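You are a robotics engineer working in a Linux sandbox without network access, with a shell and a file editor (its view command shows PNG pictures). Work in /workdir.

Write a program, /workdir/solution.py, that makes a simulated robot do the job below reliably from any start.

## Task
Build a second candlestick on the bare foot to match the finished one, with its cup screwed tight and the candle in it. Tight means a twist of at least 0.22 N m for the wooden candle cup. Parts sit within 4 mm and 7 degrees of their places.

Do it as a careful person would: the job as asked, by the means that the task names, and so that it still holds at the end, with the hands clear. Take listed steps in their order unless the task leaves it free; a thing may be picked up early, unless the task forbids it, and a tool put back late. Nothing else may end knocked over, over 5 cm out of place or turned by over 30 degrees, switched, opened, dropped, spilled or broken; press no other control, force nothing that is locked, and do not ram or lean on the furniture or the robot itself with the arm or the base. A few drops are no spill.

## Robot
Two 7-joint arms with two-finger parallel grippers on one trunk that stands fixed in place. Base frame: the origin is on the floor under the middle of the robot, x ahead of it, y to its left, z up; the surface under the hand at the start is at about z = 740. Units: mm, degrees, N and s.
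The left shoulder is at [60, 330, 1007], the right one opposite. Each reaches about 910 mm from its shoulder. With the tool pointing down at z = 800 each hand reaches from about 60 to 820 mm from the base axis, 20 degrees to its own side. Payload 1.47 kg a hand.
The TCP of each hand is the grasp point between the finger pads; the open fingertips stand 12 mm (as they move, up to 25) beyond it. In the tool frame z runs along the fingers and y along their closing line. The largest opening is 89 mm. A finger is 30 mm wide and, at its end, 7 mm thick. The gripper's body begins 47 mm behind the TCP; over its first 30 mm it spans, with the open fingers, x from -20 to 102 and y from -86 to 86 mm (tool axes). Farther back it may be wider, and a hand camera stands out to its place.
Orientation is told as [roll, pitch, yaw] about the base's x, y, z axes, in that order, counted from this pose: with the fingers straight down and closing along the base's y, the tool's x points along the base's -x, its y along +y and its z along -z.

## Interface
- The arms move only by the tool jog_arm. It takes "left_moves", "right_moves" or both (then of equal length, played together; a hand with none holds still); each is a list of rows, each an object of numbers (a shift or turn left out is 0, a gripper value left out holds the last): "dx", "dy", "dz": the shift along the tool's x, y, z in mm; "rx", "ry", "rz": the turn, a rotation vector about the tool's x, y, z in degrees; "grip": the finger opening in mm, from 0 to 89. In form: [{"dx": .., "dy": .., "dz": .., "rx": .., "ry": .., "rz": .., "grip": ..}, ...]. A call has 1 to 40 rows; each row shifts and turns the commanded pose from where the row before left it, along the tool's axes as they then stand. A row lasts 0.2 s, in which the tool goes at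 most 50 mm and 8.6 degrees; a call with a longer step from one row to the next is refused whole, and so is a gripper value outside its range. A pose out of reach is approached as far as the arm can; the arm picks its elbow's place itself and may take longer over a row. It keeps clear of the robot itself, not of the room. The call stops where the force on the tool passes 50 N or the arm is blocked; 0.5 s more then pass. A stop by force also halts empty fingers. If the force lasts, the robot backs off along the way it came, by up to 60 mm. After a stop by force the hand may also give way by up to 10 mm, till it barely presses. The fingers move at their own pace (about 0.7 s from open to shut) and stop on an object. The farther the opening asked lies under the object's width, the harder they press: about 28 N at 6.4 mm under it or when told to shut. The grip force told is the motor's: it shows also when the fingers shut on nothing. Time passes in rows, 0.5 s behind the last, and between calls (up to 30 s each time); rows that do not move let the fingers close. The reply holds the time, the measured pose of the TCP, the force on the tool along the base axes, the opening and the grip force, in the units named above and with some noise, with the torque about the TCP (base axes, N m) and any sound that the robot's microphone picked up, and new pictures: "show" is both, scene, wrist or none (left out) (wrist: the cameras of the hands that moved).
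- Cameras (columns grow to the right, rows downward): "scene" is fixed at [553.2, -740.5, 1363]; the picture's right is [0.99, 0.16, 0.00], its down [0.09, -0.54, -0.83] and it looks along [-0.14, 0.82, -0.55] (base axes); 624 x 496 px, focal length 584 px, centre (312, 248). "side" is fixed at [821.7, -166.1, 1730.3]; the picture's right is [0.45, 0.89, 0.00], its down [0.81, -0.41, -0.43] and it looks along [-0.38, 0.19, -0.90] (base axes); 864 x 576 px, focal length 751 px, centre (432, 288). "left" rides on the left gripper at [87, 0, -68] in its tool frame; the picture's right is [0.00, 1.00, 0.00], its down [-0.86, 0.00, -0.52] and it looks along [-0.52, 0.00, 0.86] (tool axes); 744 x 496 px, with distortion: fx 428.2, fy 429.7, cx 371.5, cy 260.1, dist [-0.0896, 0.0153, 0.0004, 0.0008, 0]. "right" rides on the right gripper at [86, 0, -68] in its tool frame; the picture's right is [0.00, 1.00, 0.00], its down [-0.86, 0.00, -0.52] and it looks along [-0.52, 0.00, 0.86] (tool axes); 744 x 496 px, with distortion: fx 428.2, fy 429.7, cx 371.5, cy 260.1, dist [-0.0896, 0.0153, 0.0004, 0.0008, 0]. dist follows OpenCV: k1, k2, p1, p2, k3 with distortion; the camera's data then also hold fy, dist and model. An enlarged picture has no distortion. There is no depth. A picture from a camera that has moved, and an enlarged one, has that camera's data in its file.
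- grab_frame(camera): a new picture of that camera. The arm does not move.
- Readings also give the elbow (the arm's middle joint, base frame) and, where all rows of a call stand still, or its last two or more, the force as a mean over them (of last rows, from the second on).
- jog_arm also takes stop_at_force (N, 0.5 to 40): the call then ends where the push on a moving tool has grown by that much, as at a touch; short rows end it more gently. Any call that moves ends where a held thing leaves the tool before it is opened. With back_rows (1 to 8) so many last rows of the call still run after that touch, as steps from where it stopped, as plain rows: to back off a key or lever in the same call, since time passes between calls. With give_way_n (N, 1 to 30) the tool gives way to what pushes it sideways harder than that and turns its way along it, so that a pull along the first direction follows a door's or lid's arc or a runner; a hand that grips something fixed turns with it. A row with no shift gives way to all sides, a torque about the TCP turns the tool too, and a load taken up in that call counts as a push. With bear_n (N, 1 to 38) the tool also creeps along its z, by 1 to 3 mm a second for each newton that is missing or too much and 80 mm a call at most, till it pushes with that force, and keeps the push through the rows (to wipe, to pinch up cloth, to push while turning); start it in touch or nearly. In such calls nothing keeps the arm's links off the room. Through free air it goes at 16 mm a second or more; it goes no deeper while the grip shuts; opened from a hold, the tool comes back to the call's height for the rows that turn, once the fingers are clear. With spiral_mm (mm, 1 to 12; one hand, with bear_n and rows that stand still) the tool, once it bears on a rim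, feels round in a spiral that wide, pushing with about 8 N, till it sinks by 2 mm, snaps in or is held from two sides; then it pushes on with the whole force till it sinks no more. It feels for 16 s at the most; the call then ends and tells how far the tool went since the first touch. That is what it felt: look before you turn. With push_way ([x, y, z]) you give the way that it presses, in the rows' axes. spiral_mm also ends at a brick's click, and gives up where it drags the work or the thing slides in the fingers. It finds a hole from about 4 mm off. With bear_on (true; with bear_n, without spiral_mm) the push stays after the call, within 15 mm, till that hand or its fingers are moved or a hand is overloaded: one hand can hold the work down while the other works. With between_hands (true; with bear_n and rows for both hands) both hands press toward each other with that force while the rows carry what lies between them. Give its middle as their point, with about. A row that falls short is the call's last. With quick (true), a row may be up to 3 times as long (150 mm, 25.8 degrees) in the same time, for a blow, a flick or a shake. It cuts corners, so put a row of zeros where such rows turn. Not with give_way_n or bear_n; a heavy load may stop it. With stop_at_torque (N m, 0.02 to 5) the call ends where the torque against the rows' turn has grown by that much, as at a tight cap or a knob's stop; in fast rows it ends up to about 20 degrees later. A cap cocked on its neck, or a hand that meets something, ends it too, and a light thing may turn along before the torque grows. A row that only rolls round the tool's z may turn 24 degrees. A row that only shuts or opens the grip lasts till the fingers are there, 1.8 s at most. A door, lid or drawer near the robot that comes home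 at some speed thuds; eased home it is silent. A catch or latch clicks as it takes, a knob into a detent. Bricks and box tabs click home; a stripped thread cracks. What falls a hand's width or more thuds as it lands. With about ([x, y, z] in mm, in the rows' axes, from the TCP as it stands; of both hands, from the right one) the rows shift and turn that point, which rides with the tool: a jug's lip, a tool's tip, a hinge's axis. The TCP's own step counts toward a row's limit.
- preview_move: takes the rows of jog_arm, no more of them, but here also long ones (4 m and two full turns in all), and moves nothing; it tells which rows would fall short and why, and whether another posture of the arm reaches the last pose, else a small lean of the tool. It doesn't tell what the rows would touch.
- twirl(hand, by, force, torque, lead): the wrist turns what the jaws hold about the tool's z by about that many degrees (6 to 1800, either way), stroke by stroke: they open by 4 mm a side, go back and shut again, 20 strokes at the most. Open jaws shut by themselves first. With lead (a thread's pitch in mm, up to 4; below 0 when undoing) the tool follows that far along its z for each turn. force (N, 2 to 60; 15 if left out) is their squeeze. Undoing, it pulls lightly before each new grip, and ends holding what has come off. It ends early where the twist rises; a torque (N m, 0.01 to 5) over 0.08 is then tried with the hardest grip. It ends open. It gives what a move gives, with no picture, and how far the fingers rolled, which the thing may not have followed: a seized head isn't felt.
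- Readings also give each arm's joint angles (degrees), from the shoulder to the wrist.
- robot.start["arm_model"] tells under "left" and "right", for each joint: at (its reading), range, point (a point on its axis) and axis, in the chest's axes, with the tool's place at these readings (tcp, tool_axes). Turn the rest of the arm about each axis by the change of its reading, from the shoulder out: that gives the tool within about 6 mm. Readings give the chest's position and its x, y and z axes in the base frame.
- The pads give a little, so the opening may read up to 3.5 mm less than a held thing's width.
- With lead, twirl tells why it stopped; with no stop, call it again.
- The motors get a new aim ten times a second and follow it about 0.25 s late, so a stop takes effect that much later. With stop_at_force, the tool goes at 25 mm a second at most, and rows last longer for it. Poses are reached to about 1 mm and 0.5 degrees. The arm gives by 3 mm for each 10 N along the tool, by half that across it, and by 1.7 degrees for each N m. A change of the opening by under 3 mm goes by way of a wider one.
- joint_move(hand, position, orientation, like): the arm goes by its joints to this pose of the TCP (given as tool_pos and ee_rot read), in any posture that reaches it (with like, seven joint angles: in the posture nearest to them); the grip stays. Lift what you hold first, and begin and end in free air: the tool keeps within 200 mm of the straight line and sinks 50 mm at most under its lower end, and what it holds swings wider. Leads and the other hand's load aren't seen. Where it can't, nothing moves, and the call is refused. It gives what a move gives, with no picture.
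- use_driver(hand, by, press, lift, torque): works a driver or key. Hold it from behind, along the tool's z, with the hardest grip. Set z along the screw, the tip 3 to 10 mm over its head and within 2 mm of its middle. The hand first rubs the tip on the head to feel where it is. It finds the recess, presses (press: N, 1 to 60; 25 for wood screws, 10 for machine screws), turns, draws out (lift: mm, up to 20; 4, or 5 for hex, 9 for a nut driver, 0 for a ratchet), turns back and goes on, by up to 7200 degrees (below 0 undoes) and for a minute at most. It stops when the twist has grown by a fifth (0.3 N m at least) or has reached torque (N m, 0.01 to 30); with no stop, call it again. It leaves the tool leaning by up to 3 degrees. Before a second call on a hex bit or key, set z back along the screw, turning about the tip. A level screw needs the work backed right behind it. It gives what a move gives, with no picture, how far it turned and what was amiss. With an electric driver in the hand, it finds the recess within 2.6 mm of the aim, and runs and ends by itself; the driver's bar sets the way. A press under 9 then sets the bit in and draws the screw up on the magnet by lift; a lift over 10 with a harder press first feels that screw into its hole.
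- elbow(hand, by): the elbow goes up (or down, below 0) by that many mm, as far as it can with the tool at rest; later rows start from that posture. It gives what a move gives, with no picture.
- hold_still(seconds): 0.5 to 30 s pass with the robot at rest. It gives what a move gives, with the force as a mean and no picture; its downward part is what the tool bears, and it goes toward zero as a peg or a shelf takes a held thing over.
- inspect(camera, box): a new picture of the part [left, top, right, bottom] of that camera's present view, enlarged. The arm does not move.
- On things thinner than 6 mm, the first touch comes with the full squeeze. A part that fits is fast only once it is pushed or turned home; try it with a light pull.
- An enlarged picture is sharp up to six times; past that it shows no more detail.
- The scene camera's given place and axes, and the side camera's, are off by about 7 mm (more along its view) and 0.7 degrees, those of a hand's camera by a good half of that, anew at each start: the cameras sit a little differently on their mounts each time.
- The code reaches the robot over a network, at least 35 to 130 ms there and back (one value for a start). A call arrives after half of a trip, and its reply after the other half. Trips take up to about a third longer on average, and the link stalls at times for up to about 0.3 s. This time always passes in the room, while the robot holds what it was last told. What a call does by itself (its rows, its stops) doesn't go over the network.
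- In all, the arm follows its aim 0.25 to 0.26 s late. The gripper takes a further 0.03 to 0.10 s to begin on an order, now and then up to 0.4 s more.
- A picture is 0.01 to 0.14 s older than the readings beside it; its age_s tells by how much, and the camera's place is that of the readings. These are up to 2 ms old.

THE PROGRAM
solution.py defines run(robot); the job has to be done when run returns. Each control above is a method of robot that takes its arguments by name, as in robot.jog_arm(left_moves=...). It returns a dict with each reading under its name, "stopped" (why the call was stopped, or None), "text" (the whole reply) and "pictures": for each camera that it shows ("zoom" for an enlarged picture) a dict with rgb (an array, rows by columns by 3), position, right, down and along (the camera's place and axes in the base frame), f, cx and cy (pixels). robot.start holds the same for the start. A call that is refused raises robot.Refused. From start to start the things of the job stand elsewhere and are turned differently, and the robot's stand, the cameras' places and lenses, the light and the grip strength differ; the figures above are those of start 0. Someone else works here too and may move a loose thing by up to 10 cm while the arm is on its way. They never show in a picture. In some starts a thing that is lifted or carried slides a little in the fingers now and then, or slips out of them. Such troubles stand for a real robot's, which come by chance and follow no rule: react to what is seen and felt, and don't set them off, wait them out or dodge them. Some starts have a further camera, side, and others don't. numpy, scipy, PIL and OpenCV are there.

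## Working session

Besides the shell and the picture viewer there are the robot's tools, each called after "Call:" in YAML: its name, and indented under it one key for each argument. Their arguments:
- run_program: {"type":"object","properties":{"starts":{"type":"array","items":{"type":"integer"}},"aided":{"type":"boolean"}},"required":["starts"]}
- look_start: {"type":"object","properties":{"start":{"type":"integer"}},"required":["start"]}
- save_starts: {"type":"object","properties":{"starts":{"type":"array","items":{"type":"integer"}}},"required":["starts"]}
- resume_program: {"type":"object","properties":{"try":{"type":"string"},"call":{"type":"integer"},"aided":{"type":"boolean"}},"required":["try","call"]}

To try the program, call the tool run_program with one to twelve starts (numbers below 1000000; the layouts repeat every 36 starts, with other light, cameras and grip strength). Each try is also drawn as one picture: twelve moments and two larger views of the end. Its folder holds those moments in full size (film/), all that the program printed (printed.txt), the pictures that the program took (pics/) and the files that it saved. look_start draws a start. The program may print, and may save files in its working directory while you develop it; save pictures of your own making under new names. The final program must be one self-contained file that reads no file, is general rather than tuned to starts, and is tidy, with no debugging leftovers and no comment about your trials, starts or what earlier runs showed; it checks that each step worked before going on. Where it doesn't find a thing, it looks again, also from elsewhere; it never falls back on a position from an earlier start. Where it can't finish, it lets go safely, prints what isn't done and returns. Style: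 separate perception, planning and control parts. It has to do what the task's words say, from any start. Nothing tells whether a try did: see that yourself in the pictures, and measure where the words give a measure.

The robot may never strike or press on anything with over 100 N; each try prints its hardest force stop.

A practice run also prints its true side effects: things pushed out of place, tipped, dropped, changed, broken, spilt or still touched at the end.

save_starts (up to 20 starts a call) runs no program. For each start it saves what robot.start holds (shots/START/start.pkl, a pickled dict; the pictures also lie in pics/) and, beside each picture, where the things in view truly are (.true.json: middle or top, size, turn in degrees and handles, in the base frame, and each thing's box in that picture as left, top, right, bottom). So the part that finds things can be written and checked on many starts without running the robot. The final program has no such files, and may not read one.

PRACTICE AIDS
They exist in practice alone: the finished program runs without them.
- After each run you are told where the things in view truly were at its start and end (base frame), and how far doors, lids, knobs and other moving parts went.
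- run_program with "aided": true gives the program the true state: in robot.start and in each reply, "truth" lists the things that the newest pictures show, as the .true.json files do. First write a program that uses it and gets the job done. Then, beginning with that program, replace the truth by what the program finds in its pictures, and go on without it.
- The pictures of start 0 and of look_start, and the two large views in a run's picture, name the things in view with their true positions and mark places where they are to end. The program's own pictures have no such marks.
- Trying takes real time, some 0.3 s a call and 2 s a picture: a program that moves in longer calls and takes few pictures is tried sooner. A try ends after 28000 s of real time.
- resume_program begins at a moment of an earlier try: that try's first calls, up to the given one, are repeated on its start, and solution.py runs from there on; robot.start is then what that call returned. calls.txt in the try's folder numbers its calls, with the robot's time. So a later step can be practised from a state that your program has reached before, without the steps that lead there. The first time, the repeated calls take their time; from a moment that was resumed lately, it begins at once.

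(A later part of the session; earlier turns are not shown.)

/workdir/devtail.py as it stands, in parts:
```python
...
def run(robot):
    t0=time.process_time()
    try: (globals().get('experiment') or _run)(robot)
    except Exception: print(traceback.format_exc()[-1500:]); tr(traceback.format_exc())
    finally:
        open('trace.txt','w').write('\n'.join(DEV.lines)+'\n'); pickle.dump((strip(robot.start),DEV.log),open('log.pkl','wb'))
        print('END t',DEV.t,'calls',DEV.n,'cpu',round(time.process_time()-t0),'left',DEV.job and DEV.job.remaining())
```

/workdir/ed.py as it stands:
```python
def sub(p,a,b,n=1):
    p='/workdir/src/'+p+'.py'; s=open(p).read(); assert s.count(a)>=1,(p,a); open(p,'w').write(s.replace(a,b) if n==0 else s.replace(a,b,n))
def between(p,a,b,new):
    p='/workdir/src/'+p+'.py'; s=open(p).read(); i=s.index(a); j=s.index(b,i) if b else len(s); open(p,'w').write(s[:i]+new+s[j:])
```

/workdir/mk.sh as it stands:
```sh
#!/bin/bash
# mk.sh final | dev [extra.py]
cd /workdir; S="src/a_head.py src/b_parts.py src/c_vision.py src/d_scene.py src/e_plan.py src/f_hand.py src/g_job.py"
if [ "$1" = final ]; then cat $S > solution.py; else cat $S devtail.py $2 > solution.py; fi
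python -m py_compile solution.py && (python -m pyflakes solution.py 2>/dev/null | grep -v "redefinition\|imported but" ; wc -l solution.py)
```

```bash
cd /workdir
cut -c1-210 runs/020_start0/trace.txt | grep -v "joint\|pic " | sed -n 1,75p
```

```text
   0    0.0 SURVEY
   1    0.8    l grip89  [ 391.7  246.3 1091. ] op 88.5 F [-0.5  0.  -0.3] Tz 0.0 J7 -134.5  
   2    1.8    l jog2  [ 390.6  244.9 1123. ] op 88.5 F [0.1 0.3 0.2] Tz 0.02 J7 -135.4  
   3    2.6    r grip89  [ 454.7  -85.9 1038.7] op 88.6 F [-0.5  0.  -0.2] Tz -0.04 J7 -148.5  
   4    4.2    r jog5  [ 455.1  -85.1 1120. ] op 88.6 F [-1.  -0.6 -0.4] Tz 0.02 J7 -148.3  
  13   13.2    l grip89  [ 323.7  452.9 1093.3] op 88.5 F [ 0.3  0.5 -0.3] Tz -0.04 J7 -119.0  
  37   41.6    r grip89  [ 323.6 -453.2 1093.3] op 88.6 F [ 0.  -0.9  1.5] Tz 0.0 J7 -118.6  
  60   69.3 SURVEYED [] foot[ 0.3 -0.4] finish[848.8   0.3] tin[ 909.8 -238. ] ring[0.2 0.8] cup[-0.3 -0.3] short [ 0.6 -0.2] collar[-0.  0.] long t[ 0.  -0.1] bell[-0.1 -0.4] bead[0.  0.8] candle[0.1 0.5]
  60   69.3 APPROACH ring left lean 40 heading 310.0 [798.2 161.8 740. ] [  5.   51.8   0.   67.3  45.3  39.7 104.7]
  61  100.5    l grip41  [ 324.2  453.1 1093.6] op 41.4 F [-0.5  0.8  0.4] Tz 0.01 J7 -119.0  
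  66  111.0    l jog3 {'stop_at_forc': 8.0} [824.8 193.3 817.3] op 41.4 F [-1.   0.  -0.8] Tz 0.0 J7 99.4  
  68  112.1   FIT ring sup 0.99 vis 1.00 shift [-0.4 -2.3  0.2] swing 0.0 expected [798.2 161.8 748.5] seen [797.8 159.4 748.7] true [798.0, 161.0, 748.0] tilt 0 yaw -39.0
  68  112.1   CONFIRM ring err [-0.3 -0.9] true [798.0, 161.0, 748.0] tilt 0 yaw -39.0
  69  114.8    l jog2 {'stop_at_forc': 8.0} [825.3 191.7 771.6] op 41.4 F [-0.3 -0.2 -0.4] Tz -0.03 J7 96.5  
  71  115.9   FIT ring sup 0.96 vis 0.83 shift [0.3 0.9 0.7] swing 0.0 expected [797.7 160.1 748.5] seen [798.  161.1 749.2] true [798.0, 161.0, 748.0] tilt 0 yaw -39.0
  71  115.9   CONFIRM ring err [-0.2 -0.6] true [798.0, 161.0, 748.0] tilt 0 yaw -39.0
  72  117.0    l jog1 {'stop_at_forc': 6.0} [825.8 189.8 770.6] op 41.4 F [ 0.3 -0.8 -0.2] Tz 0.03 J7 97.5  
  73  117.8    l jog1 {'stop_at_forc': 6.0} [824.9 189.6 770.8] op 41.4 F [ 0.4  0.  -0.5] Tz -0.02 J7 96.6  
  74  118.6    l jog1 {'stop_at_forc': 6.0} [824.2 190.7 772.4] op 41.4 F [ 0.   0.2 -0.2] Tz -0.01 J7 96.7  
  75  119.5    l jog1 {'stop_at_forc': 6.0} [824.7 189.8 771.1] op 41.4 F [0.  0.  0.4] Tz 0.01 J7 96.5  
  76  120.3    l jog1 {'stop_at_forc': 6.0} [824.9 190.  771.5] op 41.4 F [-0.6 -0.6  0.2] Tz -0.05 J7 97.6  
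  77  121.5    l grip0  [824.8 189.9 771.5] op 16.7 F [-0.2  0.  -0.8] Tz -0.01 J7 97.6  
  78  123.2    l jog6  [824.2 191.4 870.4] op 16.7 F [-0.9  0.2  0. ] Tz -0.03 J7 104.6 lvl 98.9 
  78  123.2 MOUNT ring heading 270.0 [11.3 23.2  0.  88.5 43.5 66.3 83.8]
  81  126.8    l jog1  [635.6  77.3 986.7] op 16.7 F [-1.4 -0.1  0.1] Tz 0.0 J7 82.2 lvl 215.2 
  82  127.6    l jog1  [637.   76.6 984.5] op 16.7 F [ 0.8 -1.  -0.7] Tz 0.01 J7 82.3 lvl 213.1 
  84  128.7   HOLD ring sup 0.93 vis 0.70 shift [-1.6 -0.1 -0.9] swing 0.8 expected [596.9  71.6 961.5] seen [596.9  70.8 963.2] true [597.0, 71.0, 962.0] tilt 1 yaw -78.0
  84  128.7   FIT foot sup 1.00 vis 0.16 shift [-0.4 -1.5  0. ] swing 0.0
  84  128.7   CONFIRM foot err [ 0.3 -0.5] true [596.0, 72.0, 840.0] tilt 0 yaw 93.0
  85  130.1    l jog1 {'stop_at_forc': 4.0} [635.6  74.5 974.1] op 16.7 F [-0.4  0.5 -0.1] Tz -0.01 J7 81.6 lvl 202.4 
  86  130.9    l jog1 {'stop_at_forc': 4.0} [636.8  76.6 973.6] op 16.7 F [-0.2  0.1  0. ] Tz -0.01 J7 80.6 lvl 201.8 
  87  133.5    l jog10 {'stop_at_forc': 3.0} [635.4  77.2 960.3] op 16.7 F [-0.1  0.4  0.1] Tz 0.01 J7 79.9 lvl 188.9 
  88  140.4    l jog16 {'stop_at_forc': 8.0} [635.8  76.3 802.3] op 16.7 F [0.1 0.3 0.4] Tz -0.02 J7 65.6 lvl 30.9 
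  89  142.0    l jog6 {'stop_at_forc': 3.0} [635.9  76.7 798.8] op 16.7 F [-0.1 -0.8  0.6] Tz -0.02 J7 65.3 lvl 27.3 stopped in row 5 (left hand): the force on the tool changed by as much as w
  90  143.0    l grip27  [635.6  76.7 798.7] op 26.9 F [0.3 0.9 0.3] Tz 0.02 J7 65.3  
  91  144.4    l jog4  [634.4  77.1 843.3] op 26.9 F [-0.6 -0.7 -0.1] Tz -0.01 J7 69.2  
  93  145.4   FIT ring sup 0.99 vis 1.00 shift [ 1.  -1.  -0.7] swing 0.0 expected [596.3  71.5 762.5] seen [597.3  70.5 761.8] true [598.0, 71.0, 762.0] tilt 0 yaw -78.0
  93  145.4   FIT foot sup 0.94 vis 0.59 shift [ 0.3 -0.   0.1] swing 0.0
  93  145.4   CONFIRM foot err [ 0.6 -0.5] true [596.0, 72.0, 840.0] tilt 0 yaw 93.0
  94  148.6    l jog10  [ 636.1   76.9 1005.1] op 26.9 F [-0.1  0.4  0. ] Tz -0.02 J7 84.3  
  94  148.6 APPROACH bell left lean 40 heading 350.0 [ 425.9 -200.4  740. ] [ 62.1  27.8   0.  105.2 -60.1  35.8 -80.8]
  95  151.0    l grip76  [ 636.    76.7 1004.9] op 76.3 F [ 0.6  0.7 -0.1] Tz 0.0 J7 84.2  
 100  160.8    l jog3 {'stop_at_forc': 8.0} [ 422.9 -202.   814.4] op 76.3 F [-0.1  0.2 -0.4] Tz -0.02 J7 -73.3  
 102  161.9   FIT bell sup 0.68 vis 1.00 shift [-1.9  0.3  0.9] swing 0.0 expected [ 425.9 -200.4  750. ] seen [ 424.  -200.1  750.9] true [426.0, -200.0, 750.0] tilt 0 yaw -64.0
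 102  161.9   CONFIRM bell err [-0.3 -0.4] true [426.0, -200.0, 750.0] tilt 0 yaw -64.0
 103  164.6    l jog2 {'stop_at_forc': 8.0} [ 420.2 -198.2  769.3] op 76.3 F [-0.2 -0.1 -0.3] Tz 0.01 J7 -66.5  
 105  165.7   FIT bell sup 0.88 vis 1.00 shift [0.1 0.1 0.4] swing 0.0 expected [ 425.7 -200.4  750. ] seen [ 425.7 -200.3  750.4] true [426.0, -200.0, 750.0] tilt 0 yaw -64.0
 105  165.7   CONFIRM bell err [-0.5 -0.3] true [426.0, -200.0, 750.0] tilt 0 yaw -64.0
 106  167.0    l jog1 {'stop_at_forc': 6.0} [ 421.7 -199.4  767.6] op 76.3 F [ 0.2  0.2 -0.7] Tz 0.01 J7 -66.5  
 107  168.5    l grip0  [ 421.8 -199.3  767.5] op 54.0 F [ 0.2 -0.3 -0.6] Tz -0.02 J7 -66.6  
 108  170.3    l jog6  [ 419.7 -199.2  865.7] op 54.0 F [-0.4 -0.1 -0.4] Tz -0.02 J7 -79.5 lvl 98.2 
 108  170.3 MOUNT bell heading 30.0 [ 37.2  11.9   0.  105.6 -46.4  54.9 -87.7]
 111  173.5    l jog1  [592.3  68.8 981.4] op 54.0 F [-1.1 -0.5  0. ] Tz -0.04 J7 -85.3 lvl 213.9 
 112  174.3    l jog1  [593.2  70.1 981.1] op 54.0 F [-0.1  0.  -0.2] Tz 0.01 J7 -85.5 lvl 213.6 
 114  175.4   HOLD bell sup 0.93 vis 0.85 shift [-2.1  0.7  1.4] swing 0.6 expected [596.4  71.9 963.7] seen [598.2  73.7 964. ] true [597.0, 72.0, 964.0] tilt 0 yaw -24.0
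 114  175.4   FIT foot sup 0.97 vis 0.20 shift [ 0.8  0.6 -0.4] swing 0.0
 114  175.4   CONFIRM foot err [ 0.7 -0.1] true [596.0, 72.0, 840.0] tilt 0 yaw 93.0
 115  176.8    l jog1 {'stop_at_forc': 4.0} [592.2  68.2 968.6] op 54.0 F [-0.5  0.6 -0.6] Tz -0.01 J7 -84.4 lvl 201.4 
 116  177.6    l jog1 {'stop_at_forc': 4.0} [592.   68.5 969.6] op 54.0 F [ 0.5  0.  -0.5] Tz 0.0 J7 -84.4 lvl 202.3 
 117  179.5    l jog10 {'stop_at_forc': 3.0} [592.   69.  965.1] op 54.0 F [0.1 0.  0.3] Tz 0.0 J7 -83.9 lvl 197.8 stopped in row 7 (left hand): the force on the tool changed by as much as w
 118  192.2    l jog3 {'bear_n': 4.0, 'spiral_mm': 4.0} [592.   69.7 884.7] op 54.0 F [-0.3  0.1  0.3] Tz 0.01 J7 -74.2 lvl 117.4 
 119  196.9    l jog9 {'stop_at_forc': 8.0} [592.4  70.1 803.6] op 54.0 F [-0.4 -1.7  0. ] Tz -0.02 J7 -63.9 lvl 36.4 
 120  198.8    l jog7 {'stop_at_forc': 3.0} [592.6  70.  797.5] op 54.0 F [ 0.5 -0.7  0.4] Tz -0.03 J7 -63.1 lvl 30.3 stopped in row 7 (left hand): the force on the tool changed by as much as w
 121  200.5    l grip64  [591.2  68.6 797.5] op 64.2 F [-0.3  0.1  0.3] Tz 0.03 J7 -63.0  
 122  201.9    l jog4  [591.2  69.1 841.2] op 64.2 F [ 0.  -0.1 -0.2] Tz 0.01 J7 -68.6  
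 124  203.0   FIT bell sup 0.89 vis 1.00 shift [-1.3  0.1  0.3] swing 0.0 expected [596.7  71.9 780. ] seen [595.4  72.1 780.3] true [596.0, 72.0, 780.0] tilt 0 yaw -24.0
 124  203.0   FIT foot sup 0.98 vis 0.66 shift [-1.  -0.2  0.2] swing 0.0
 124  203.0   CONFIRM foot err [0. 1.] true [596.0, 71.0, 840.0] tilt 0 yaw 93.0
 125  206.1    l jog9  [ 592.8   69.6 1006.1] op 64.2 F [0.6 1.1 0.4] Tz -0.01 J7 -88.5  
 125  206.1 APPROACH long twist right lean 40 heading 110.0 [387.  184.9 740. ] [ 48.5  22.    0.  109.7  56.9  42.4  76.7]
 128  211.5    r grip64  [ 324.2 -452.8 1093.4] op 64.3 F [-0.3 -0.8  0.2] Tz 0.02 J7 -118.7  
 132  220.7    r jog3 {'stop_at_forc': 8.0} [390.5 180.3 832.9] op 64.3 F [ 0.  -0.2  0.4] Tz 0.01 J7 69.6  
 134  221.8   FIT long twist sup 0.96 vis 1.00 shift [ 0.3 -1.1 -0.7] swing 0.0 expected [387.  184.9 771. ] seen [387.3 183.9 770.3] true [387.0, 185.0, 771.0] tilt 0 yaw 81.0
 134  221.8   CONFIRM long twist err [ 0.3 -0.9] true [387.0, 185.0, 771.0] tilt 0 yaw 81.0
 135  224.4    r jog2 {'stop_at_forc': 8.0} [388.3 179.8 788.5] op 64.3 F [ 0.1 -0.5  0.1] Tz 0.01 J7 64.5  
```

View /workdir/runs/020_start5/film.png

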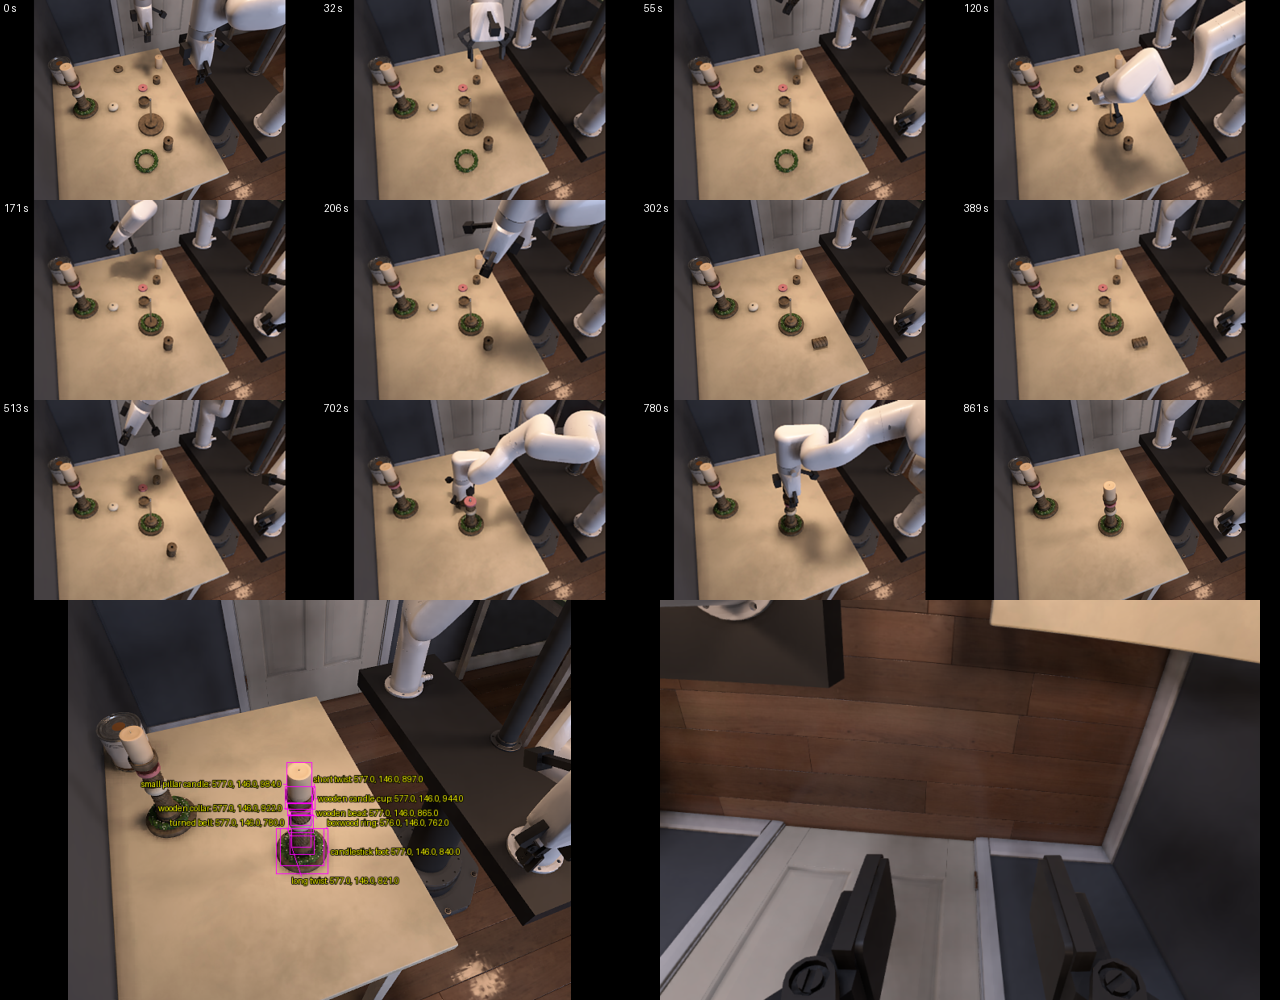

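```bash
cd /workdir && awk '/MOUNT cup/,/APPROACH candle/' runs/020_start0/trace.txt | grep -v "joint\|pic \|grip\|jog1 " | cut -c1-200; for s in 1 3 5 29 31; do echo == $s; awk '/MOUNT cup/,/APPROACH candle/' runs/020_start$s/trace.txt | grep "rz[0-9]" | cut -c1-175 | sed "s/'stop_at_torq'//; s/stopped in//"; done
```

```text
 279  431.5 MOUNT cup heading 260.0 [ 25.8  24.2   0.   77.9  -0.   77.9 105.8]
 282  434.9    l jog2  [595.5  69.4 985.9] op 55.0 F [ 0.8  0.3 -0.3] Tz 0.01 J7 106.1 lvl 214.4 
 284  436.0   HOLD cup sup 0.89 vis 0.65 shift [ 0.4  0.3 -1. ] swing 1.4 expected [595.5  69.9 970.4] seen [595.9  70.5 971.4] true [596.0, 70.0, 970.0] tilt 0 yaw -3.0
 284  436.0   FIT foot sup 0.89 vis 0.88 shift [0.2 0.9 0.7] swing 0.0
 284  436.0   CONFIRM foot err [-0.3  0. ] true [596.0, 71.0, 840.0] tilt 0 yaw 93.0
 287  440.4    l jog8 {'stop_at_forc': 3.0} [595.5  70.7 964.2] op 55.0 F [ 1.9 -1.7 -0.8] Tz -0.01 J7 105.9 lvl 192.7 stopped in row 8 (left hand): the force on the tool changed by as much as w
 288  441.7    l jog3 {'stop_at_forc': 3.0} [595.3  70.7 964.1] op 55.0 F [1.9 0.  1.8] Tz 0.0 J7 105.9 lvl 192.6 stopped in row 3 (left hand): the force on the tool changed by as much as w
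 289  445.1    l rz268 {'bear_n': 4.0, 'stop_at_torq': 0.1} [596.3  71.4 963.3] op 55.0 F [ 2.1 -0.8  1.8] Tz 0.04 J7 -150.6 lvl 191.8 
 291  447.5    l jog4  [ 594.1   71.6 1004.5] op 64.7 F [ 0.6  0.2 -0.2] Tz -0.01 J7 -151.4  
 293  448.6   FIT cup sup 0.78 vis 1.00 shift [1.4 0.5 1. ] swing 0.0 expected [595.7  71.  944. ] seen [597.1  71.5 945. ] true [596.0, 71.0, 948.0] tilt 0 yaw 89.0
 293  448.6   FIT foot sup 0.75 vis 1.00 shift [ 0.2  0.5 -0.6] swing 0.0
 293  448.6   CONFIRM foot err [-0.4  0.6] true [596.0, 71.0, 840.0] tilt 0 yaw 93.0
 294  449.9 SCREW
 303  463.8    l rz-17  [ 595.7   71.6 1011.1] op 70.9 F [ 0.3 -0.2 -0.6] Tz -0.01 J7 161.3  
 305  465.0   FIT foot sup 0.71 vis 1.00 shift [-0.2  0.3  1.1] swing 0.0
 305  465.0   CONFIRM foot err [-0.3  0.6] true [596.0, 71.0, 840.0] tilt 0 yaw 93.0
 306  468.0    l jog2 {'stop_at_forc': 8.0} [594.2  71.  963.3] op 70.9 F [0.3 0.6 0.5] Tz 0.0 J7 161.5  
 313  477.9    l rz323 {'bear_n': 4.0, 'stop_at_torq': 0.1} [594.4  71.5 959.4] op 55.4 F [-1.3 -0.3  3.8] Tz 0.0 J7 -147.6  
 315  482.4    l rz-310  [596.   72.4 957.3] op 71.4 F [-1.   0.5 -0.4] Tz -0.01 J7 147.0  
 317  483.6   FIT foot sup 0.79 vis 0.99 shift [-0.6 -0.4 -0.5] swing 0.0
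 317  483.6   CONFIRM foot err [-0.   0.4] true [595.0, 71.0, 840.0] tilt 0 yaw 92.0
 320  490.2    l rz309 {'bear_n': 4.0, 'stop_at_torq': 0.1} [594.6  71.5 961.1] op 55.4 F [-0.3 -0.8  1.8] Tz -0.03 J7 -148.7  
 322  494.8    l rz-311  [595.4  72.2 958.9] op 71.4 F [0.3 0.1 0.5] Tz 0.03 J7 148.4  
 324  496.0   FIT foot sup 0.84 vis 0.99 shift [0.1 0.1 0.4] swing 0.0
 324  496.0   CONFIRM foot err [0.2 0.4] true [595.0, 71.0, 840.0] tilt 0 yaw 92.0
 327  502.5    l rz310 {'bear_n': 4.0, 'stop_at_torq': 0.1} [594.8  71.  960.5] op 54.5 F [-1.5  1.7  5.2] Tz 0.0 J7 -148.9  
 329  507.5    l rz-311  [595.   71.4 958.3] op 70.9 F [-0.3 -0.2  0.7] Tz 0.01 J7 148.5  
 331  508.7   FIT foot sup 0.83 vis 0.99 shift [-0. -0. -0.] swing 0.0
 331  508.7   CONFIRM foot err [0.1 0.4] true [595.0, 71.0, 840.0] tilt 0 yaw 92.0
 334  515.3    l rz310 {'bear_n': 4.0, 'stop_at_torq': 0.1} [594.7  70.6 962. ] op 54.2 F [ 0.2 -0.2  0. ] Tz -0.09 J7 -80.1  stopped in row 14 (left hand): the torque grew by the amount asked; the co
 336  517.1    l rz-8  [594.7  70.6 961.8] op 70.6 F [-0.8  0.7  0.2] Tz -0.01 J7 -72.1  
 338  518.2   FIT foot sup 0.71 vis 1.00 shift [-0.4 -0.  -0.3] swing 0.0
 338  518.2   CONFIRM foot err [-0.3  0.3] true [595.0, 71.0, 840.0] tilt 0 yaw 92.0
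 341  522.4    l jog3 {'bear_n': 12.0} [595.4  71.4 961.9] op 55.2 F [-5.1  2.8 12.7] Tz 0.01 J7 -72.3  
 342  525.5    l rz42 {'bear_n': 12.0, 'stop_at_torq': 0.33} [595.8  71.7 959.2] op 54.0 F [-0.4  0.9  0.4] Tz -0.17 J7 -91.6  stopped in row 8 (left hand): the torque grew by the amount asked; the co
 344  527.3    l rz-20  [596.4  71.7 958.8] op 70.5 F [-0.1  1.3  0.3] Tz 0.0 J7 -72.6  
 346  528.5   FIT foot sup 0.73 vis 0.99 shift [ 1.2  1.3 -0.3] swing 0.0
 346  528.5   CONFIRM foot err [-0.2  0.4] true [596.0, 72.0, 840.0] tilt 0 yaw 91.0
 350  533.3    l jog3 {'bear_n': 12.0} [596.3  72.1 962.1] op 54.8 F [-0.8  0.7 10.8] Tz 0.05 J7 -72.9  
 351  534.5    l rz42 {'bear_n': 12.0, 'stop_at_torq': 0.33} [596.1  72.1 962. ] op 54.8 F [-0.1  0.4  0.3] Tz -0.19 J7 -77.6  stopped in row 3 (left hand): the torque grew by the amount asked; the co
 353  536.7    l jog3  [ 596.3   70.9 1010.5] op 70.9 F [ 0.2 -0.2 -0.5] Tz -0.04 J7 -77.5  
 353  536.7 APPROACH candle right lean 40 heading 70.0 [728.   -5.6 740. ] [19.3 42.1  0.  77.9 47.3 42.6 98.4]
== 1
 276  426.0    l rz158 {'bear_n': 4.0, : 0.1} [633.5  52.3 963.6] op 54.4 F [ 1.8 -0.8  3.4] Tz 0.07 J7 -154.1 lvl 192.5 
 295  452.6    l rz316 {'bear_n': 4.0, : 0.1} [632.4  50.7 961.4] op 55.0 F [0.4 0.3 3.4] Tz 0.03 J7 -145.1  
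 302  464.7    l rz308 {'bear_n': 4.0, : 0.1} [632.5  50.8 961.6] op 54.5 F [-0.8  1.2  4.5] Tz 0.03 J7 -145.8  
 309  477.5    l rz308 {'bear_n': 4.0, : 0.1} [633.   50.7 961.1] op 54.8 F [-1.   0.2  3.1] Tz 0.0 J7 -145.8  
 316  489.6    l rz308 {'bear_n': 4.0, : 0.1} [632.4  50.9 960.8] op 55.1 F [-1.   0.3  3.9] Tz 0.0 J7 -146.1  
 323  499.8    l rz308 {'bear_n': 4.0, : 0.1} [632.8  51.  962. ] op 54.6 F [ 0.2  0.  -0.7] Tz -0.1 J7 107.5   row 3 (left hand): the torque grew by t
 329  509.8    l rz42 {'bear_n': 12.0, : 0.33} [634.9  52.2 960.4] op 54.2 F [-1.  -0.1  0.3] Tz -0.21 J7 82.9   row 10 (left hand): the torque grew by
 340  520.0    l rz42 {'bear_n': 12.0, : 0.33} [635.   53.1 961.9] op 54.4 F [-0.4 -0.7  0.4] Tz -0.12 J7 81.9   row 3 (left hand): the torque grew by 
== 3
 286  448.2    r rz182 {'bear_n': 4.0, : 0.1} [ 461.3 -100.3  963.7] op 54.0 F [-0.5  1.2  3.2] Tz 0.02 J7 162.2 lvl 192.4 
 308  484.4    l rz322 {'bear_n': 4.0, : 0.1} [ 461.5 -101.   960.7] op 54.2 F [ 1.9 -2.1  2.9] Tz 0.01 J7 -148.1  
 317  498.3    l rz310 {'bear_n': 4.0, : 0.1} [ 462.1 -101.2  961. ] op 54.8 F [-0.1  1.2  3.5] Tz 0.08 J7 -148.2  
 326  512.5    l rz311 {'bear_n': 4.0, : 0.1} [ 463.5 -101.7  960.9] op 55.6 F [ 2.9 -1.2  2.4] Tz 0.01 J7 -148.4  
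 334  526.4    l rz310 {'bear_n': 4.0, : 0.1} [ 464.3 -103.   961.4] op 55.2 F [1.3 1.2 3.1] Tz 0.07 J7 -147.6  
 344  538.2    l rz310 {'bear_n': 4.0, : 0.1} [ 464.1 -102.6  962.3] op 54.1 F [-0.5 -0.1 -0.2] Tz -0.07 J7 133.6   row 3 (left hand): the torque grew 
 350  546.0    l rz42 {'bear_n': 12.0, : 0.33} [ 465.1 -102.5  961.9] op 54.4 F [ 0.2 -0.7  0.7] Tz -0.21 J7 119.6   row 6 (left hand): the torque grew
 356  552.3    l rz42 {'bear_n': 12.0, : 0.33} [ 465.3 -102.5  961.7] op 54.6 F [-0.6  1.5  0.3] Tz -0.12 J7 118.0   row 3 (left hand): the torque grew
== 5
 477  724.2    l rz212 {'bear_n': 4.0, : 0.1} [575.2 144.7 963.6] op 55.2 F [-2.5 -1.5  3.3] Tz 0.05 J7 -158.0 lvl 192.0 
 495  752.1    l rz324 {'bear_n': 4.0, : 0.1} [575.4 144.6 960.9] op 54.5 F [-1.7 -0.5  2.9] Tz -0.01 J7 -155.0  
 503  765.8    l rz317 {'bear_n': 4.0, : 0.1} [575.2 144.7 960.9] op 54.9 F [-1.5 -0.3  3.3] Tz 0.04 J7 -155.7  
 510  778.6    l rz317 {'bear_n': 4.0, : 0.1} [576.  145.1 960.9] op 55.1 F [-2.  -0.4  3.4] Tz 0.03 J7 -155.0  
 517  791.2    l rz317 {'bear_n': 4.0, : 0.1} [576.  144.9 961.5] op 55.1 F [0.  0.  0.3] Tz -0.14 J7 -115.9   row 15 (left hand): the torque grew by t
 524  800.6    l rz42 {'bear_n': 12.0, : 0.33} [576.7 145.4 960.8] op 55.0 F [0.2 0.8 0.2] Tz -0.2 J7 -86.6   row 6 (left hand): the torque grew by the
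 532  809.1    l rz42 {'bear_n': 12.0, : 0.33} [576.6 145.4 962.8] op 54.4 F [-0.2 -0.3  1. ] Tz -0.18 J7 -73.7   row 2 (left hand): the torque grew by
== 29
 305  460.2    l rz211 {'bear_n': 4.0, : 0.1} [713.9 217.7 964. ] op 54.9 F [ 3.7 -0.9  2.5] Tz 0.06 J7 -152.1 lvl 192.4 
 323  486.6    l rz320 {'bear_n': 4.0, : 0.1} [714.5 218.1 960.9] op 55.1 F [-0.8 -1.6  3.7] Tz 0.04 J7 -147.0  
 331  500.4    l rz308 {'bear_n': 4.0, : 0.1} [714.5 217.9 960.8] op 55.5 F [-0.6  0.6  4.8] Tz 0.01 J7 -147.0  
 339  513.8    l rz309 {'bear_n': 4.0, : 0.1} [716.3 221.  960.7] op 54.3 F [2.2 1.7 3.3] Tz 0.03 J7 -147.5  
 349  529.0    l rz308 {'bear_n': 4.0, : 0.1} [717.8 220.9 961.6] op 55.1 F [-0.3  0.2 -0.1] Tz -0.15 J7 -145.8   row 16 (left hand): the torque grew b
 357  539.5    l rz42 {'bear_n': 12.0, : 0.33} [717.3 221.3 962.3] op 54.4 F [-0.6 -0.5  0. ] Tz -0.1 J7 -89.1   row 6 (left hand): the torque grew by 
 365  547.3    l rz42 {'bear_n': 12.0, : 0.33} [716.9 219.9 962.8] op 54.6 F [-0.4  0.   2.2] Tz -0.12 J7 -74.5   row 3 (left hand): the torque grew by
== 31
 272  429.2    r rz159 {'bear_n': 4.0, : 0.1} [670.5 -71.7 963.8] op 54.7 F [-2.2 -0.4  2.8] Tz 0.0 J7 154.5 lvl 192.0 
 289  454.6    r rz316 {'bear_n': 4.0, : 0.1} [670.8 -74.8 962.3] op 54.7 F [ 0.4 -0.3  2.5] Tz 0.02 J7 146.6  
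 298  468.3    r rz308 {'bear_n': 4.0, : 0.1} [671.  -74.8 961.3] op 54.3 F [-1.6 -0.6  4.9] Tz 0.04 J7 146.9  
 305  481.3    r rz308 {'bear_n': 4.0, : 0.1} [671.5 -74.1 961.1] op 55.1 F [-0.6  1.1  5.2] Tz 0.08 J7 146.7  
 312  494.2    r rz308 {'bear_n': 4.0, : 0.1} [672.3 -73.  961.3] op 55.3 F [-0.5  1.4  1.9] Tz 0.01 J7 146.9  
 319  504.1    r rz309 {'bear_n': 4.0, : 0.1} [672.2 -73.8 962.3] op 54.6 F [ 1.1 -1.3  0.3] Tz -0.14 J7 -96.1   row 4 (right hand): the torque grew by
 327  513.1    r rz42 {'bear_n': 12.0, : 0.33} [672.4 -74.6 961.1] op 54.3 F [-0.6  0.9  1.4] Tz -0.21 J7 -87.3   row 4 (right hand): the torque grew b
 334  520.4    r rz42 {'bear_n': 12.0, : 0.33} [672.9 -75.  961.1] op 54.3 F [-0.1 -0.6 -0.6] Tz -0.18 J7 -84.1   row 3 (right hand): the torque grew b
```

```bash
cd /workdir && grep -B12 -A1 "SETBACK" runs/020_start5/trace.txt | grep -v "pic " | cut -c1-200; grep -h "HOLD" runs/020_*/trace.txt | cut -c13-200
```

```text
 113  175.7   CONFIRM foot err [0.8 0.2] true [575.0, 144.0, 840.0] tilt 0 yaw 7.0
 114  177.1    r jog1 {'stop_at_forc': 4.0} [571.9 144.  970.3] op 54.0 F [ 0.3 -0.1  0. ] Tz 0.02 J7 -94.6 lvl 202.3 
 115  177.9    r jog1 {'stop_at_forc': 4.0} [571.8 145.8 971. ] op 54.0 F [ 0.9  0.2 -0.4] Tz 0.04 J7 -94.6 lvl 203.0 
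 116  178.7    r jog1 {'stop_at_forc': 4.0} [571.4 144.6 969.6] op 54.0 F [1.4 0.2 0.9] Tz 0.0 J7 -94.5 lvl 201.6 
 117  179.4    r jog1 {'stop_at_forc': 4.0} [571.5 144.7 970.6] op 54.0 F [ 0.8 -0.3  0. ] Tz 0.01 J7 -94.6 lvl 202.6 
 118  182.2    r jog11 {'stop_at_forc': 3.0} [572.  144.5 956. ] op 54.0 F [-0.2 -0.5  0.4] Tz 0.01 J7 -93.2 lvl 188.0 
 119  183.4    r jog16 {'stop_at_forc': 8.0} [572.3 145.1 954.2] op 54.0 F [-2.2 -0.1 -1.3] Tz -0.04 J7 -93.1 lvl 186.2 stopped in row 2 (right hand): the force on the tool changed by as much as 
 120  184.8    r jog40 {'stop_at_forc': 3.0} [572.2 144.7 953.9] op 54.0 F [-1.7 -0.2 -1.6] Tz -0.02 J7 -93.0 lvl 185.9 stopped in row 3 (right hand): the force on the tool changed by as much as 
 121  185.7    r grip64  [572.9 144.3 954. ] op 63.8 F [-0.2  0.   0.3] Tz 0.03 J7 -93.1   heard: thud
 122  187.3    r jog4  [572.5 145.  998.4] op 63.8 F [-0.8 -0.7 -0.6] Tz -0.01 J7 -97.3  
 124  188.4   FIT bell sup 0.00 vis 0.00 shift [0. 0. 0.] swing 0.0 expected [575.8 144.2 780. ] seen [575.8 144.2 780. ] true [575.0, 144.0, 780.0] tilt 0 yaw 158.0
 124  188.4 SETBACK the bell is not on its seat
 124  188.4 SURVEY
--
 185  279.2    r joint  [536.3 270.5 948. ] op 63.7 F [ 0.7  0.9 -0.2] Tz -0.02 J7 -108.6  
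 186  280.9    r joint  [537.7 270.4 888.9] op 63.7 F [-0.2  0.   0.6] Tz 0.02 J7 -103.5  
 187  283.9    r jog3 {'stop_at_forc': 8.0} [537.1 271.  833.1] op 63.7 F [-0.4  0.1  0.3] Tz 0.01 J7 -98.7  
 189  285.0   FIT long twist sup 0.96 vis 1.00 shift [-0.7  0.5 -0.6] swing 0.0 expected [542.4 271.7 771. ] seen [541.7 272.1 770.4] true [542.0, 272.0, 771.0] tilt 0 yaw -23.0
 189  285.0   CONFIRM long twist err [-1.1 -0. ] true [542.0, 272.0, 771.0] tilt 0 yaw -23.0
 190  288.0    r jog2 {'stop_at_forc': 8.0} [535.7 271.3 788. ] op 63.7 F [-0.1  0.   0.4] Tz 0.0 J7 -95.1  
 192  289.0   FIT long twist sup 0.89 vis 1.00 shift [-0.2 -0.  -1. ] swing 0.0 expected [540.9 272.  771. ] seen [540.7 271.9 770. ] true [542.0, 272.0, 771.0] tilt 0 yaw -23.0
 192  289.0   CONFIRM long twist err [-0.7  0. ] true [542.0, 272.0, 771.0] tilt 0 yaw -23.0
 193  291.1    r grip0  [535.8 271.2 787.9] op 39.3 F [0.  0.2 0.5] Tz -0.01 J7 -95.1  
 194  293.3    r jog6  [535.8 271.  890.1] op 0.2 F [ 0.1 -0.4 -0.6] Tz -0.01 J7 -102.9 lvl 102.2 stopped in row 6 (right hand): the held thing left the tool; the commanded 
 195  294.8 SETBACK the long twist slipped out of the right hand
 195  294.8 SURVEY
  HOLD ring sup 0.93 vis 0.70 shift [-1.6 -0.1 -0.9] swing 0.8 expected [596.9  71.6 961.5] seen [596.9  70.8 963.2] true [597.0, 71.0, 962.0] tilt 1 yaw -78.0
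  HOLD bell sup 0.93 vis 0.85 shift [-2.1  0.7  1.4] swing 0.6 expected [596.4  71.9 963.7] seen [598.2  73.7 964. ] true [597.0, 72.0, 964.0] tilt 0 yaw -24.0
  HOLD long twist sup 1.00 vis 0.37 shift [-2.5 -0.1 -1.7] swing 0.3 expected [596.1  71.8 983.5] seen [596.2  72.4 986.4] true [596.0, 74.0, 984.0] tilt 0 yaw 61.0
  HOLD bead sup 1.00 vis 0.69 shift [ 0.5 -0.1 -1. ] swing 0.4 expected [595.5  71.1 967.1] seen [594.5  71.4 967.6] true [595.0, 71.0, 967.0] tilt 0 yaw -27.0
  HOLD short twist sup 1.00 vis 0.48 shift [-2.8  0.4  1.7] swing 0.3 expected [595.6  71.7 972.4] seen [598.1  73.6 973. ] true [597.0, 72.0, 972.0] tilt 0 yaw -76.0
  HOLD collar sup 0.97 vis 0.70 shift [ 0.4 -0.2 -1. ] swing 0.0 expected [593.5  71.5 958.3] seen [592.5  71.6 958.8] true [593.0, 72.0, 958.0] tilt 0 yaw 104.0
  HOLD cup sup 0.89 vis 0.65 shift [ 0.4  0.3 -1. ] swing 1.4 expected [595.5  69.9 970.4] seen [595.9  70.5 971.4] true [596.0, 70.0, 970.0] tilt 0 yaw -3.0
  HOLD candle sup 1.00 vis 0.47 shift [-1.5 -0.2 -1.3] swing 2.0 expected [ 595.7   72.1 1012.1] seen [ 595.9   71.1 1014. ] true [596.0, 72.0, 1012.0] tilt 0 yaw 147.0
  HOLD ring sup 0.92 vis 0.64 shift [-0.1  0.5 -0.8] swing 0.6 expected [630.9  52.7 961.2] seen [631.4  53.  961.9] true [630.0, 52.0, 961.0] tilt 0 yaw -77.0
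  HOLD bell sup 0.68 vis 0.87 shift [-1.4  0.3  0.3] swing 1.2 expected [633.8  52.8 963.8] seen [633.8  54.3 964.5] true [634.0, 53.0, 964.0] tilt 0 yaw -46.0
  HOLD long twist sup 0.99 vis 0.57 shift [-2.   0.3  1.6] swing 1.6 expected [632.9  53.1 984.2] seen [635.7  55.1 984.2] true [634.0, 54.0, 984.0] tilt 0 yaw -19.0
  HOLD bead sup 0.97 vis 0.67 shift [-0.3  0.1  0.1] swing 0.0 expected [631.6  52.4 966.4] seen [631.9  52.5 966.5] true [632.0, 52.0, 966.0] tilt 0 yaw -61.0
  HOLD short twist sup 1.00 vis 0.51 shift [-3.2  0.6  2.1] swing 0.6 expected [631.8  52.7 972.2] seen [634.9  55.2 972.6] true [633.0, 54.0, 972.0] tilt 0 yaw -171.0
  HOLD collar sup 0.99 vis 0.71 shift [ 0.1 -0.2  0.1] swing 0.3 expected [630.7  52.6 958.8] seen [630.6  52.4 958.7] true [631.0, 52.0, 959.0] tilt 0 yaw -169.0
  HOLD cup sup 0.86 vis 0.65 shift [-0.1  0.2 -0.8] swing 1.7 expected [632.5  53.6 970.4] seen [632.8  53.2 971.2] true [633.0, 53.0, 971.0] tilt 1 yaw -178.0
  HOLD candle sup 0.80 vis 0.66 shift [-1.4  0.   0.6] swing 0.3 expected [ 635.2   53.2 1010.4] seen [ 635.8   51.6 1010.8] true [635.0, 53.0, 1011.0] tilt 0 yaw 81.0
  HOLD ring sup 0.92 vis 0.72 shift [-1.7  0.5 -0.8] swing 1.1 expected [713.5 219.  961.7] seen [713.9 220.  963.4] true [713.0, 219.0, 962.0] tilt 1 yaw 100.0
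  HOLD bell sup 0.85 vis 0.82 shift [-0.7  0.3  0.1] swing 0.1 expected [712.7 219.9 964.2] seen [712.9 220.6 964.6] true [712.0, 220.0, 964.0] tilt 0 yaw 14.0
  HOLD long twist sup 0.98 vis 0.56 shift [-2.6  0.3  1.7] swing 1.0 expected [713.3 219.8 985.8] seen [715.8 217.2 986.2] true [715.0, 218.0, 986.0] tilt 1 yaw 136.0
  HOLD bead sup 1.00 vis 0.70 shift [ 0.7  0.2 -0.9] swing 0.5 expected [712.3 221.2 966.5] seen [711.5 220.5 966.7] true [712.0, 221.0, 967.0] tilt 0 yaw -22.0
  HOLD short twist sup 1.00 vis 0.51 shift [-2.7  0.2  1.6] swing 0.7 expected [711.  216.  971.5] seen [712.2 213.4 972. ] true [712.0, 215.0, 972.0] tilt 1 yaw 98.0
  HOLD collar sup 0.98 vis 0.69 shift [ 1.1 -0.4 -1.9] swing 0.1 expected [712.6 219.5 959.1] seen [711.2 221.1 959.9] true [712.0, 220.0, 959.0] tilt 1 yaw 65.0
  HOLD cup sup 0.86 vis 0.70 shift [-0.7  0.1 -0.1] swing 0.1 expected [479.5  60.  856.7] seen [479.9  60.3 857.2] true [480.0, 60.0, 857.0] tilt 0 yaw 27.0
  HOLD cup sup 0.94 vis 0.64 shift [ 0.6  0.1 -0.9] swing 1.6 expected [713.1 218.  969.3] seen [714.  218.6 970.2] true [713.0, 219.0, 969.0] tilt 1 yaw 47.0
  HOLD candle sup 0.90 vis 0.66 shift [-1.5 -0.3  1. ] swing 0.6 expected [ 717.2  219.8 1011.3] seen [ 719.   220.9 1011.5] true [717.0, 220.0, 1011.0] tilt 0 yaw -121.0
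  HOLD ring sup 0.89 vis 0.72 shift [-0.5  0.4 -0.3] swing 0.7 expected [ 460.3 -101.8  961.5] seen [ 460.4 -101.3  962. ] true [460.0, -102.0, 962.0] tilt 0 yaw 89.0
  HOLD bell sup 0.85 vis 0.84 shift [-1.2 -0.1  0.1] swing 0.4 expected [ 460.7 -101.4  963.5] seen [ 460.8 -100.4  964.2] true [461.0, -101.0, 964.0] tilt 1 yaw 57.0
  HOLD long twist sup 0.98 vis 0.48 shift [-2.2 -0.1  1.1] swing 0.9 expected [ 460.7 -102.5  984.2] seen [ 459.7 -105.2  984.7] true [461.0, -103.0, 984.0] tilt 0 yaw -178.0
  HOLD bead sup 1.00 vis 0.70 shift [-0.   0.2 -0.6] swing 0.0 expected [ 460.4 -101.2  967.7] seen [ 460.  -101.1  968.1] true [461.0, -101.0, 968.0] tilt 1 yaw 53.0
  HOLD short twist sup 1.00 vis 0.51 shift [-2.5 -0.2  1.2] swing 0.9 expected [ 462.2 -101.   973. ] seen [ 464.1 -102.3  973.7] true [463.0, -102.0, 973.0] tilt 0 yaw 168.0
  HOLD collar sup 0.98 vis 0.69 shift [ 0.1 -0.1 -0.5] swing 0.1 expected [ 458.7 -100.3  958.4] seen [458.8 -99.9 958.7] true [459.0, -100.0, 959.0] tilt 0 yaw 42.0
  HOLD cup sup 0.92 vis 0.56 shift [-0.  -0.1 -1. ] swing 1.3 expected [ 460.8 -101.2  968.5] seen [ 461.  -100.8  969.5] true [461.0, -101.0, 969.0] tilt 0 yaw 129.0
  HOLD candle sup 0.74 vis 0.67 shift [-2.3 -0.1  1.7] swing 1.4 expected [ 465.3 -102.  1011.2] seen [ 463.9 -105.5 1011.4] true [465.0, -103.0, 1011.0] tilt 0 yaw 161.0
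  HOLD ring sup 0.99 vis 0.79 shift [-0.   0.4  2.5] swing 5.1 expected [679.8 -89.2 961.3] seen [681.  -91.2 959.4] true [679.0, -87.0, 959.0] tilt 5 yaw 70.0
  HOLD bell sup 0.86 vis 0.88 shift [-2.6 -0.2  2.4] swing 0.7 expected [679.1 -88.9 963. ] seen [681.8 -91.4 962.8] true [682.0, -91.0, 963.0] tilt 0 yaw -149.0
  HOLD long twist sup 0.98 vis 0.49 shift [-2.1 -0.3  1.2] swing 0.6 expected [679.7 -88.8 985.4] seen [681.6 -90.8 985.9] true [681.0, -90.0, 985.0] tilt 0 yaw 126.0
  HOLD bead sup 1.00 vis 0.70 shift [ 0.3 -0.1 -1.3] swing 0.4 expected [677.7 -87.5 965.5] seen [676.7 -86.8 966.2] true [678.0, -87.0, 965.0] tilt 1 yaw 166.0
  HOLD short twist sup 0.97 vis 0.68 shift [-1.5 -0.1  2.4] swing 0.7 expected [670.  -72.7 971. ] seen [670.1 -69.6 970.9] true [670.0, -71.0, 971.0] tilt 1 yaw 172.0
  HOLD collar sup 0.90 vis 0.73 shift [ 0.3 -0.2  1.9] swing 6.9 expected [669.6 -74.  958.5] seen [670.8 -75.3 956.8] true [669.0, -73.0, 959.0] tilt 0 yaw -148.0
  HOLD cup sup 0.89 vis 0.65 shift [ 0.3  0.1 -1.8] swing 1.5 expected [669.8 -72.3 968.9] seen [670.4 -72.1 970.7] true [670.0, -72.0, 970.0] tilt 0 yaw 104.0
  HOLD candle sup 0.94 vis 0.67 shift [-1.8 -0.2  1. ] swing 0.5 expected [ 672.4  -75.5 1010.7] seen [ 672.9  -73.9 1011.1] true [672.0, -75.0, 1011.0] tilt 0 yaw 7.0
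  HOLD ring sup 0.82 vis 0.71 shift [-6.9 -0.1  4.1] swing 3.1 expected [574.9 143.4 961.3] seen [576.2 135.1 962.6] true [575.0, 144.0, 962.0] tilt 1 yaw -88.0
  HOLD bell sup 0.97 vis 0.85 shift [-1.7  0.2  0.2] swing 0.3 expected [576.1 144.9 964. ] seen [577.5 144.9 965. ] true [576.0, 145.0, 965.0] tilt 0 yaw 152.0
  HOLD long twist sup 0.94 vis 0.67 shift [-1.6  0.2  2.8] swing 1.6 expected [539.5 300.3 871.7] seen [540.4 298.2 871.7] true [540.0, 300.0, 871.0] tilt 180 yaw 128.0
  HOLD long twist sup 0.97 vis 0.57 shift [-2.1  0.6  0.8] swing 0.7 expected [575.8 143.7 983.3] seen [578.4 143.9 984. ] true [576.0, 144.0, 983.0] tilt 180 yaw 109.0
  HOLD bead sup 1.00 vis 0.71 shift [-0.1  0.6 -0.4] swing 0.7 expected [574.6 143.7 966.7] seen [574. 144. 967.] true [575.0, 144.0, 967.0] tilt 0 yaw 27.0
  HOLD short twist sup 1.00 vis 0.50 shift [-2.8  0.5  1.3] swing 1.3 expected [575.  144.7 971.6] seen [576.7 142.8 972.4] true [576.0, 143.0, 972.0] tilt 1 yaw 112.0
  HOLD collar sup 0.98 vis 0.70 shift [ 0.8  0.3 -1.1] swing 0.1 expected [574.3 144.8 960. ] seen [573.2 144.2 960.3] true [574.0, 144.0, 960.0] tilt 0 yaw 160.0
  HOLD cup sup 0.92 vis 0.66 shift [-0.   0.2 -0.9] swing 1.5 expected [575.9 144.6 969.3] seen [576.3 144.6 970.1] true [576.0, 145.0, 969.0] tilt 0 yaw -87.0
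  HOLD candle sup 0.83 vis 0.67 shift [-2.2 -0.3  1.1] swing 0.1 expected [ 576.3  145.7 1011.4] seen [ 577.3  143.4 1012. ] true [577.0, 145.0, 1011.0] tilt 0 yaw 127.0
```

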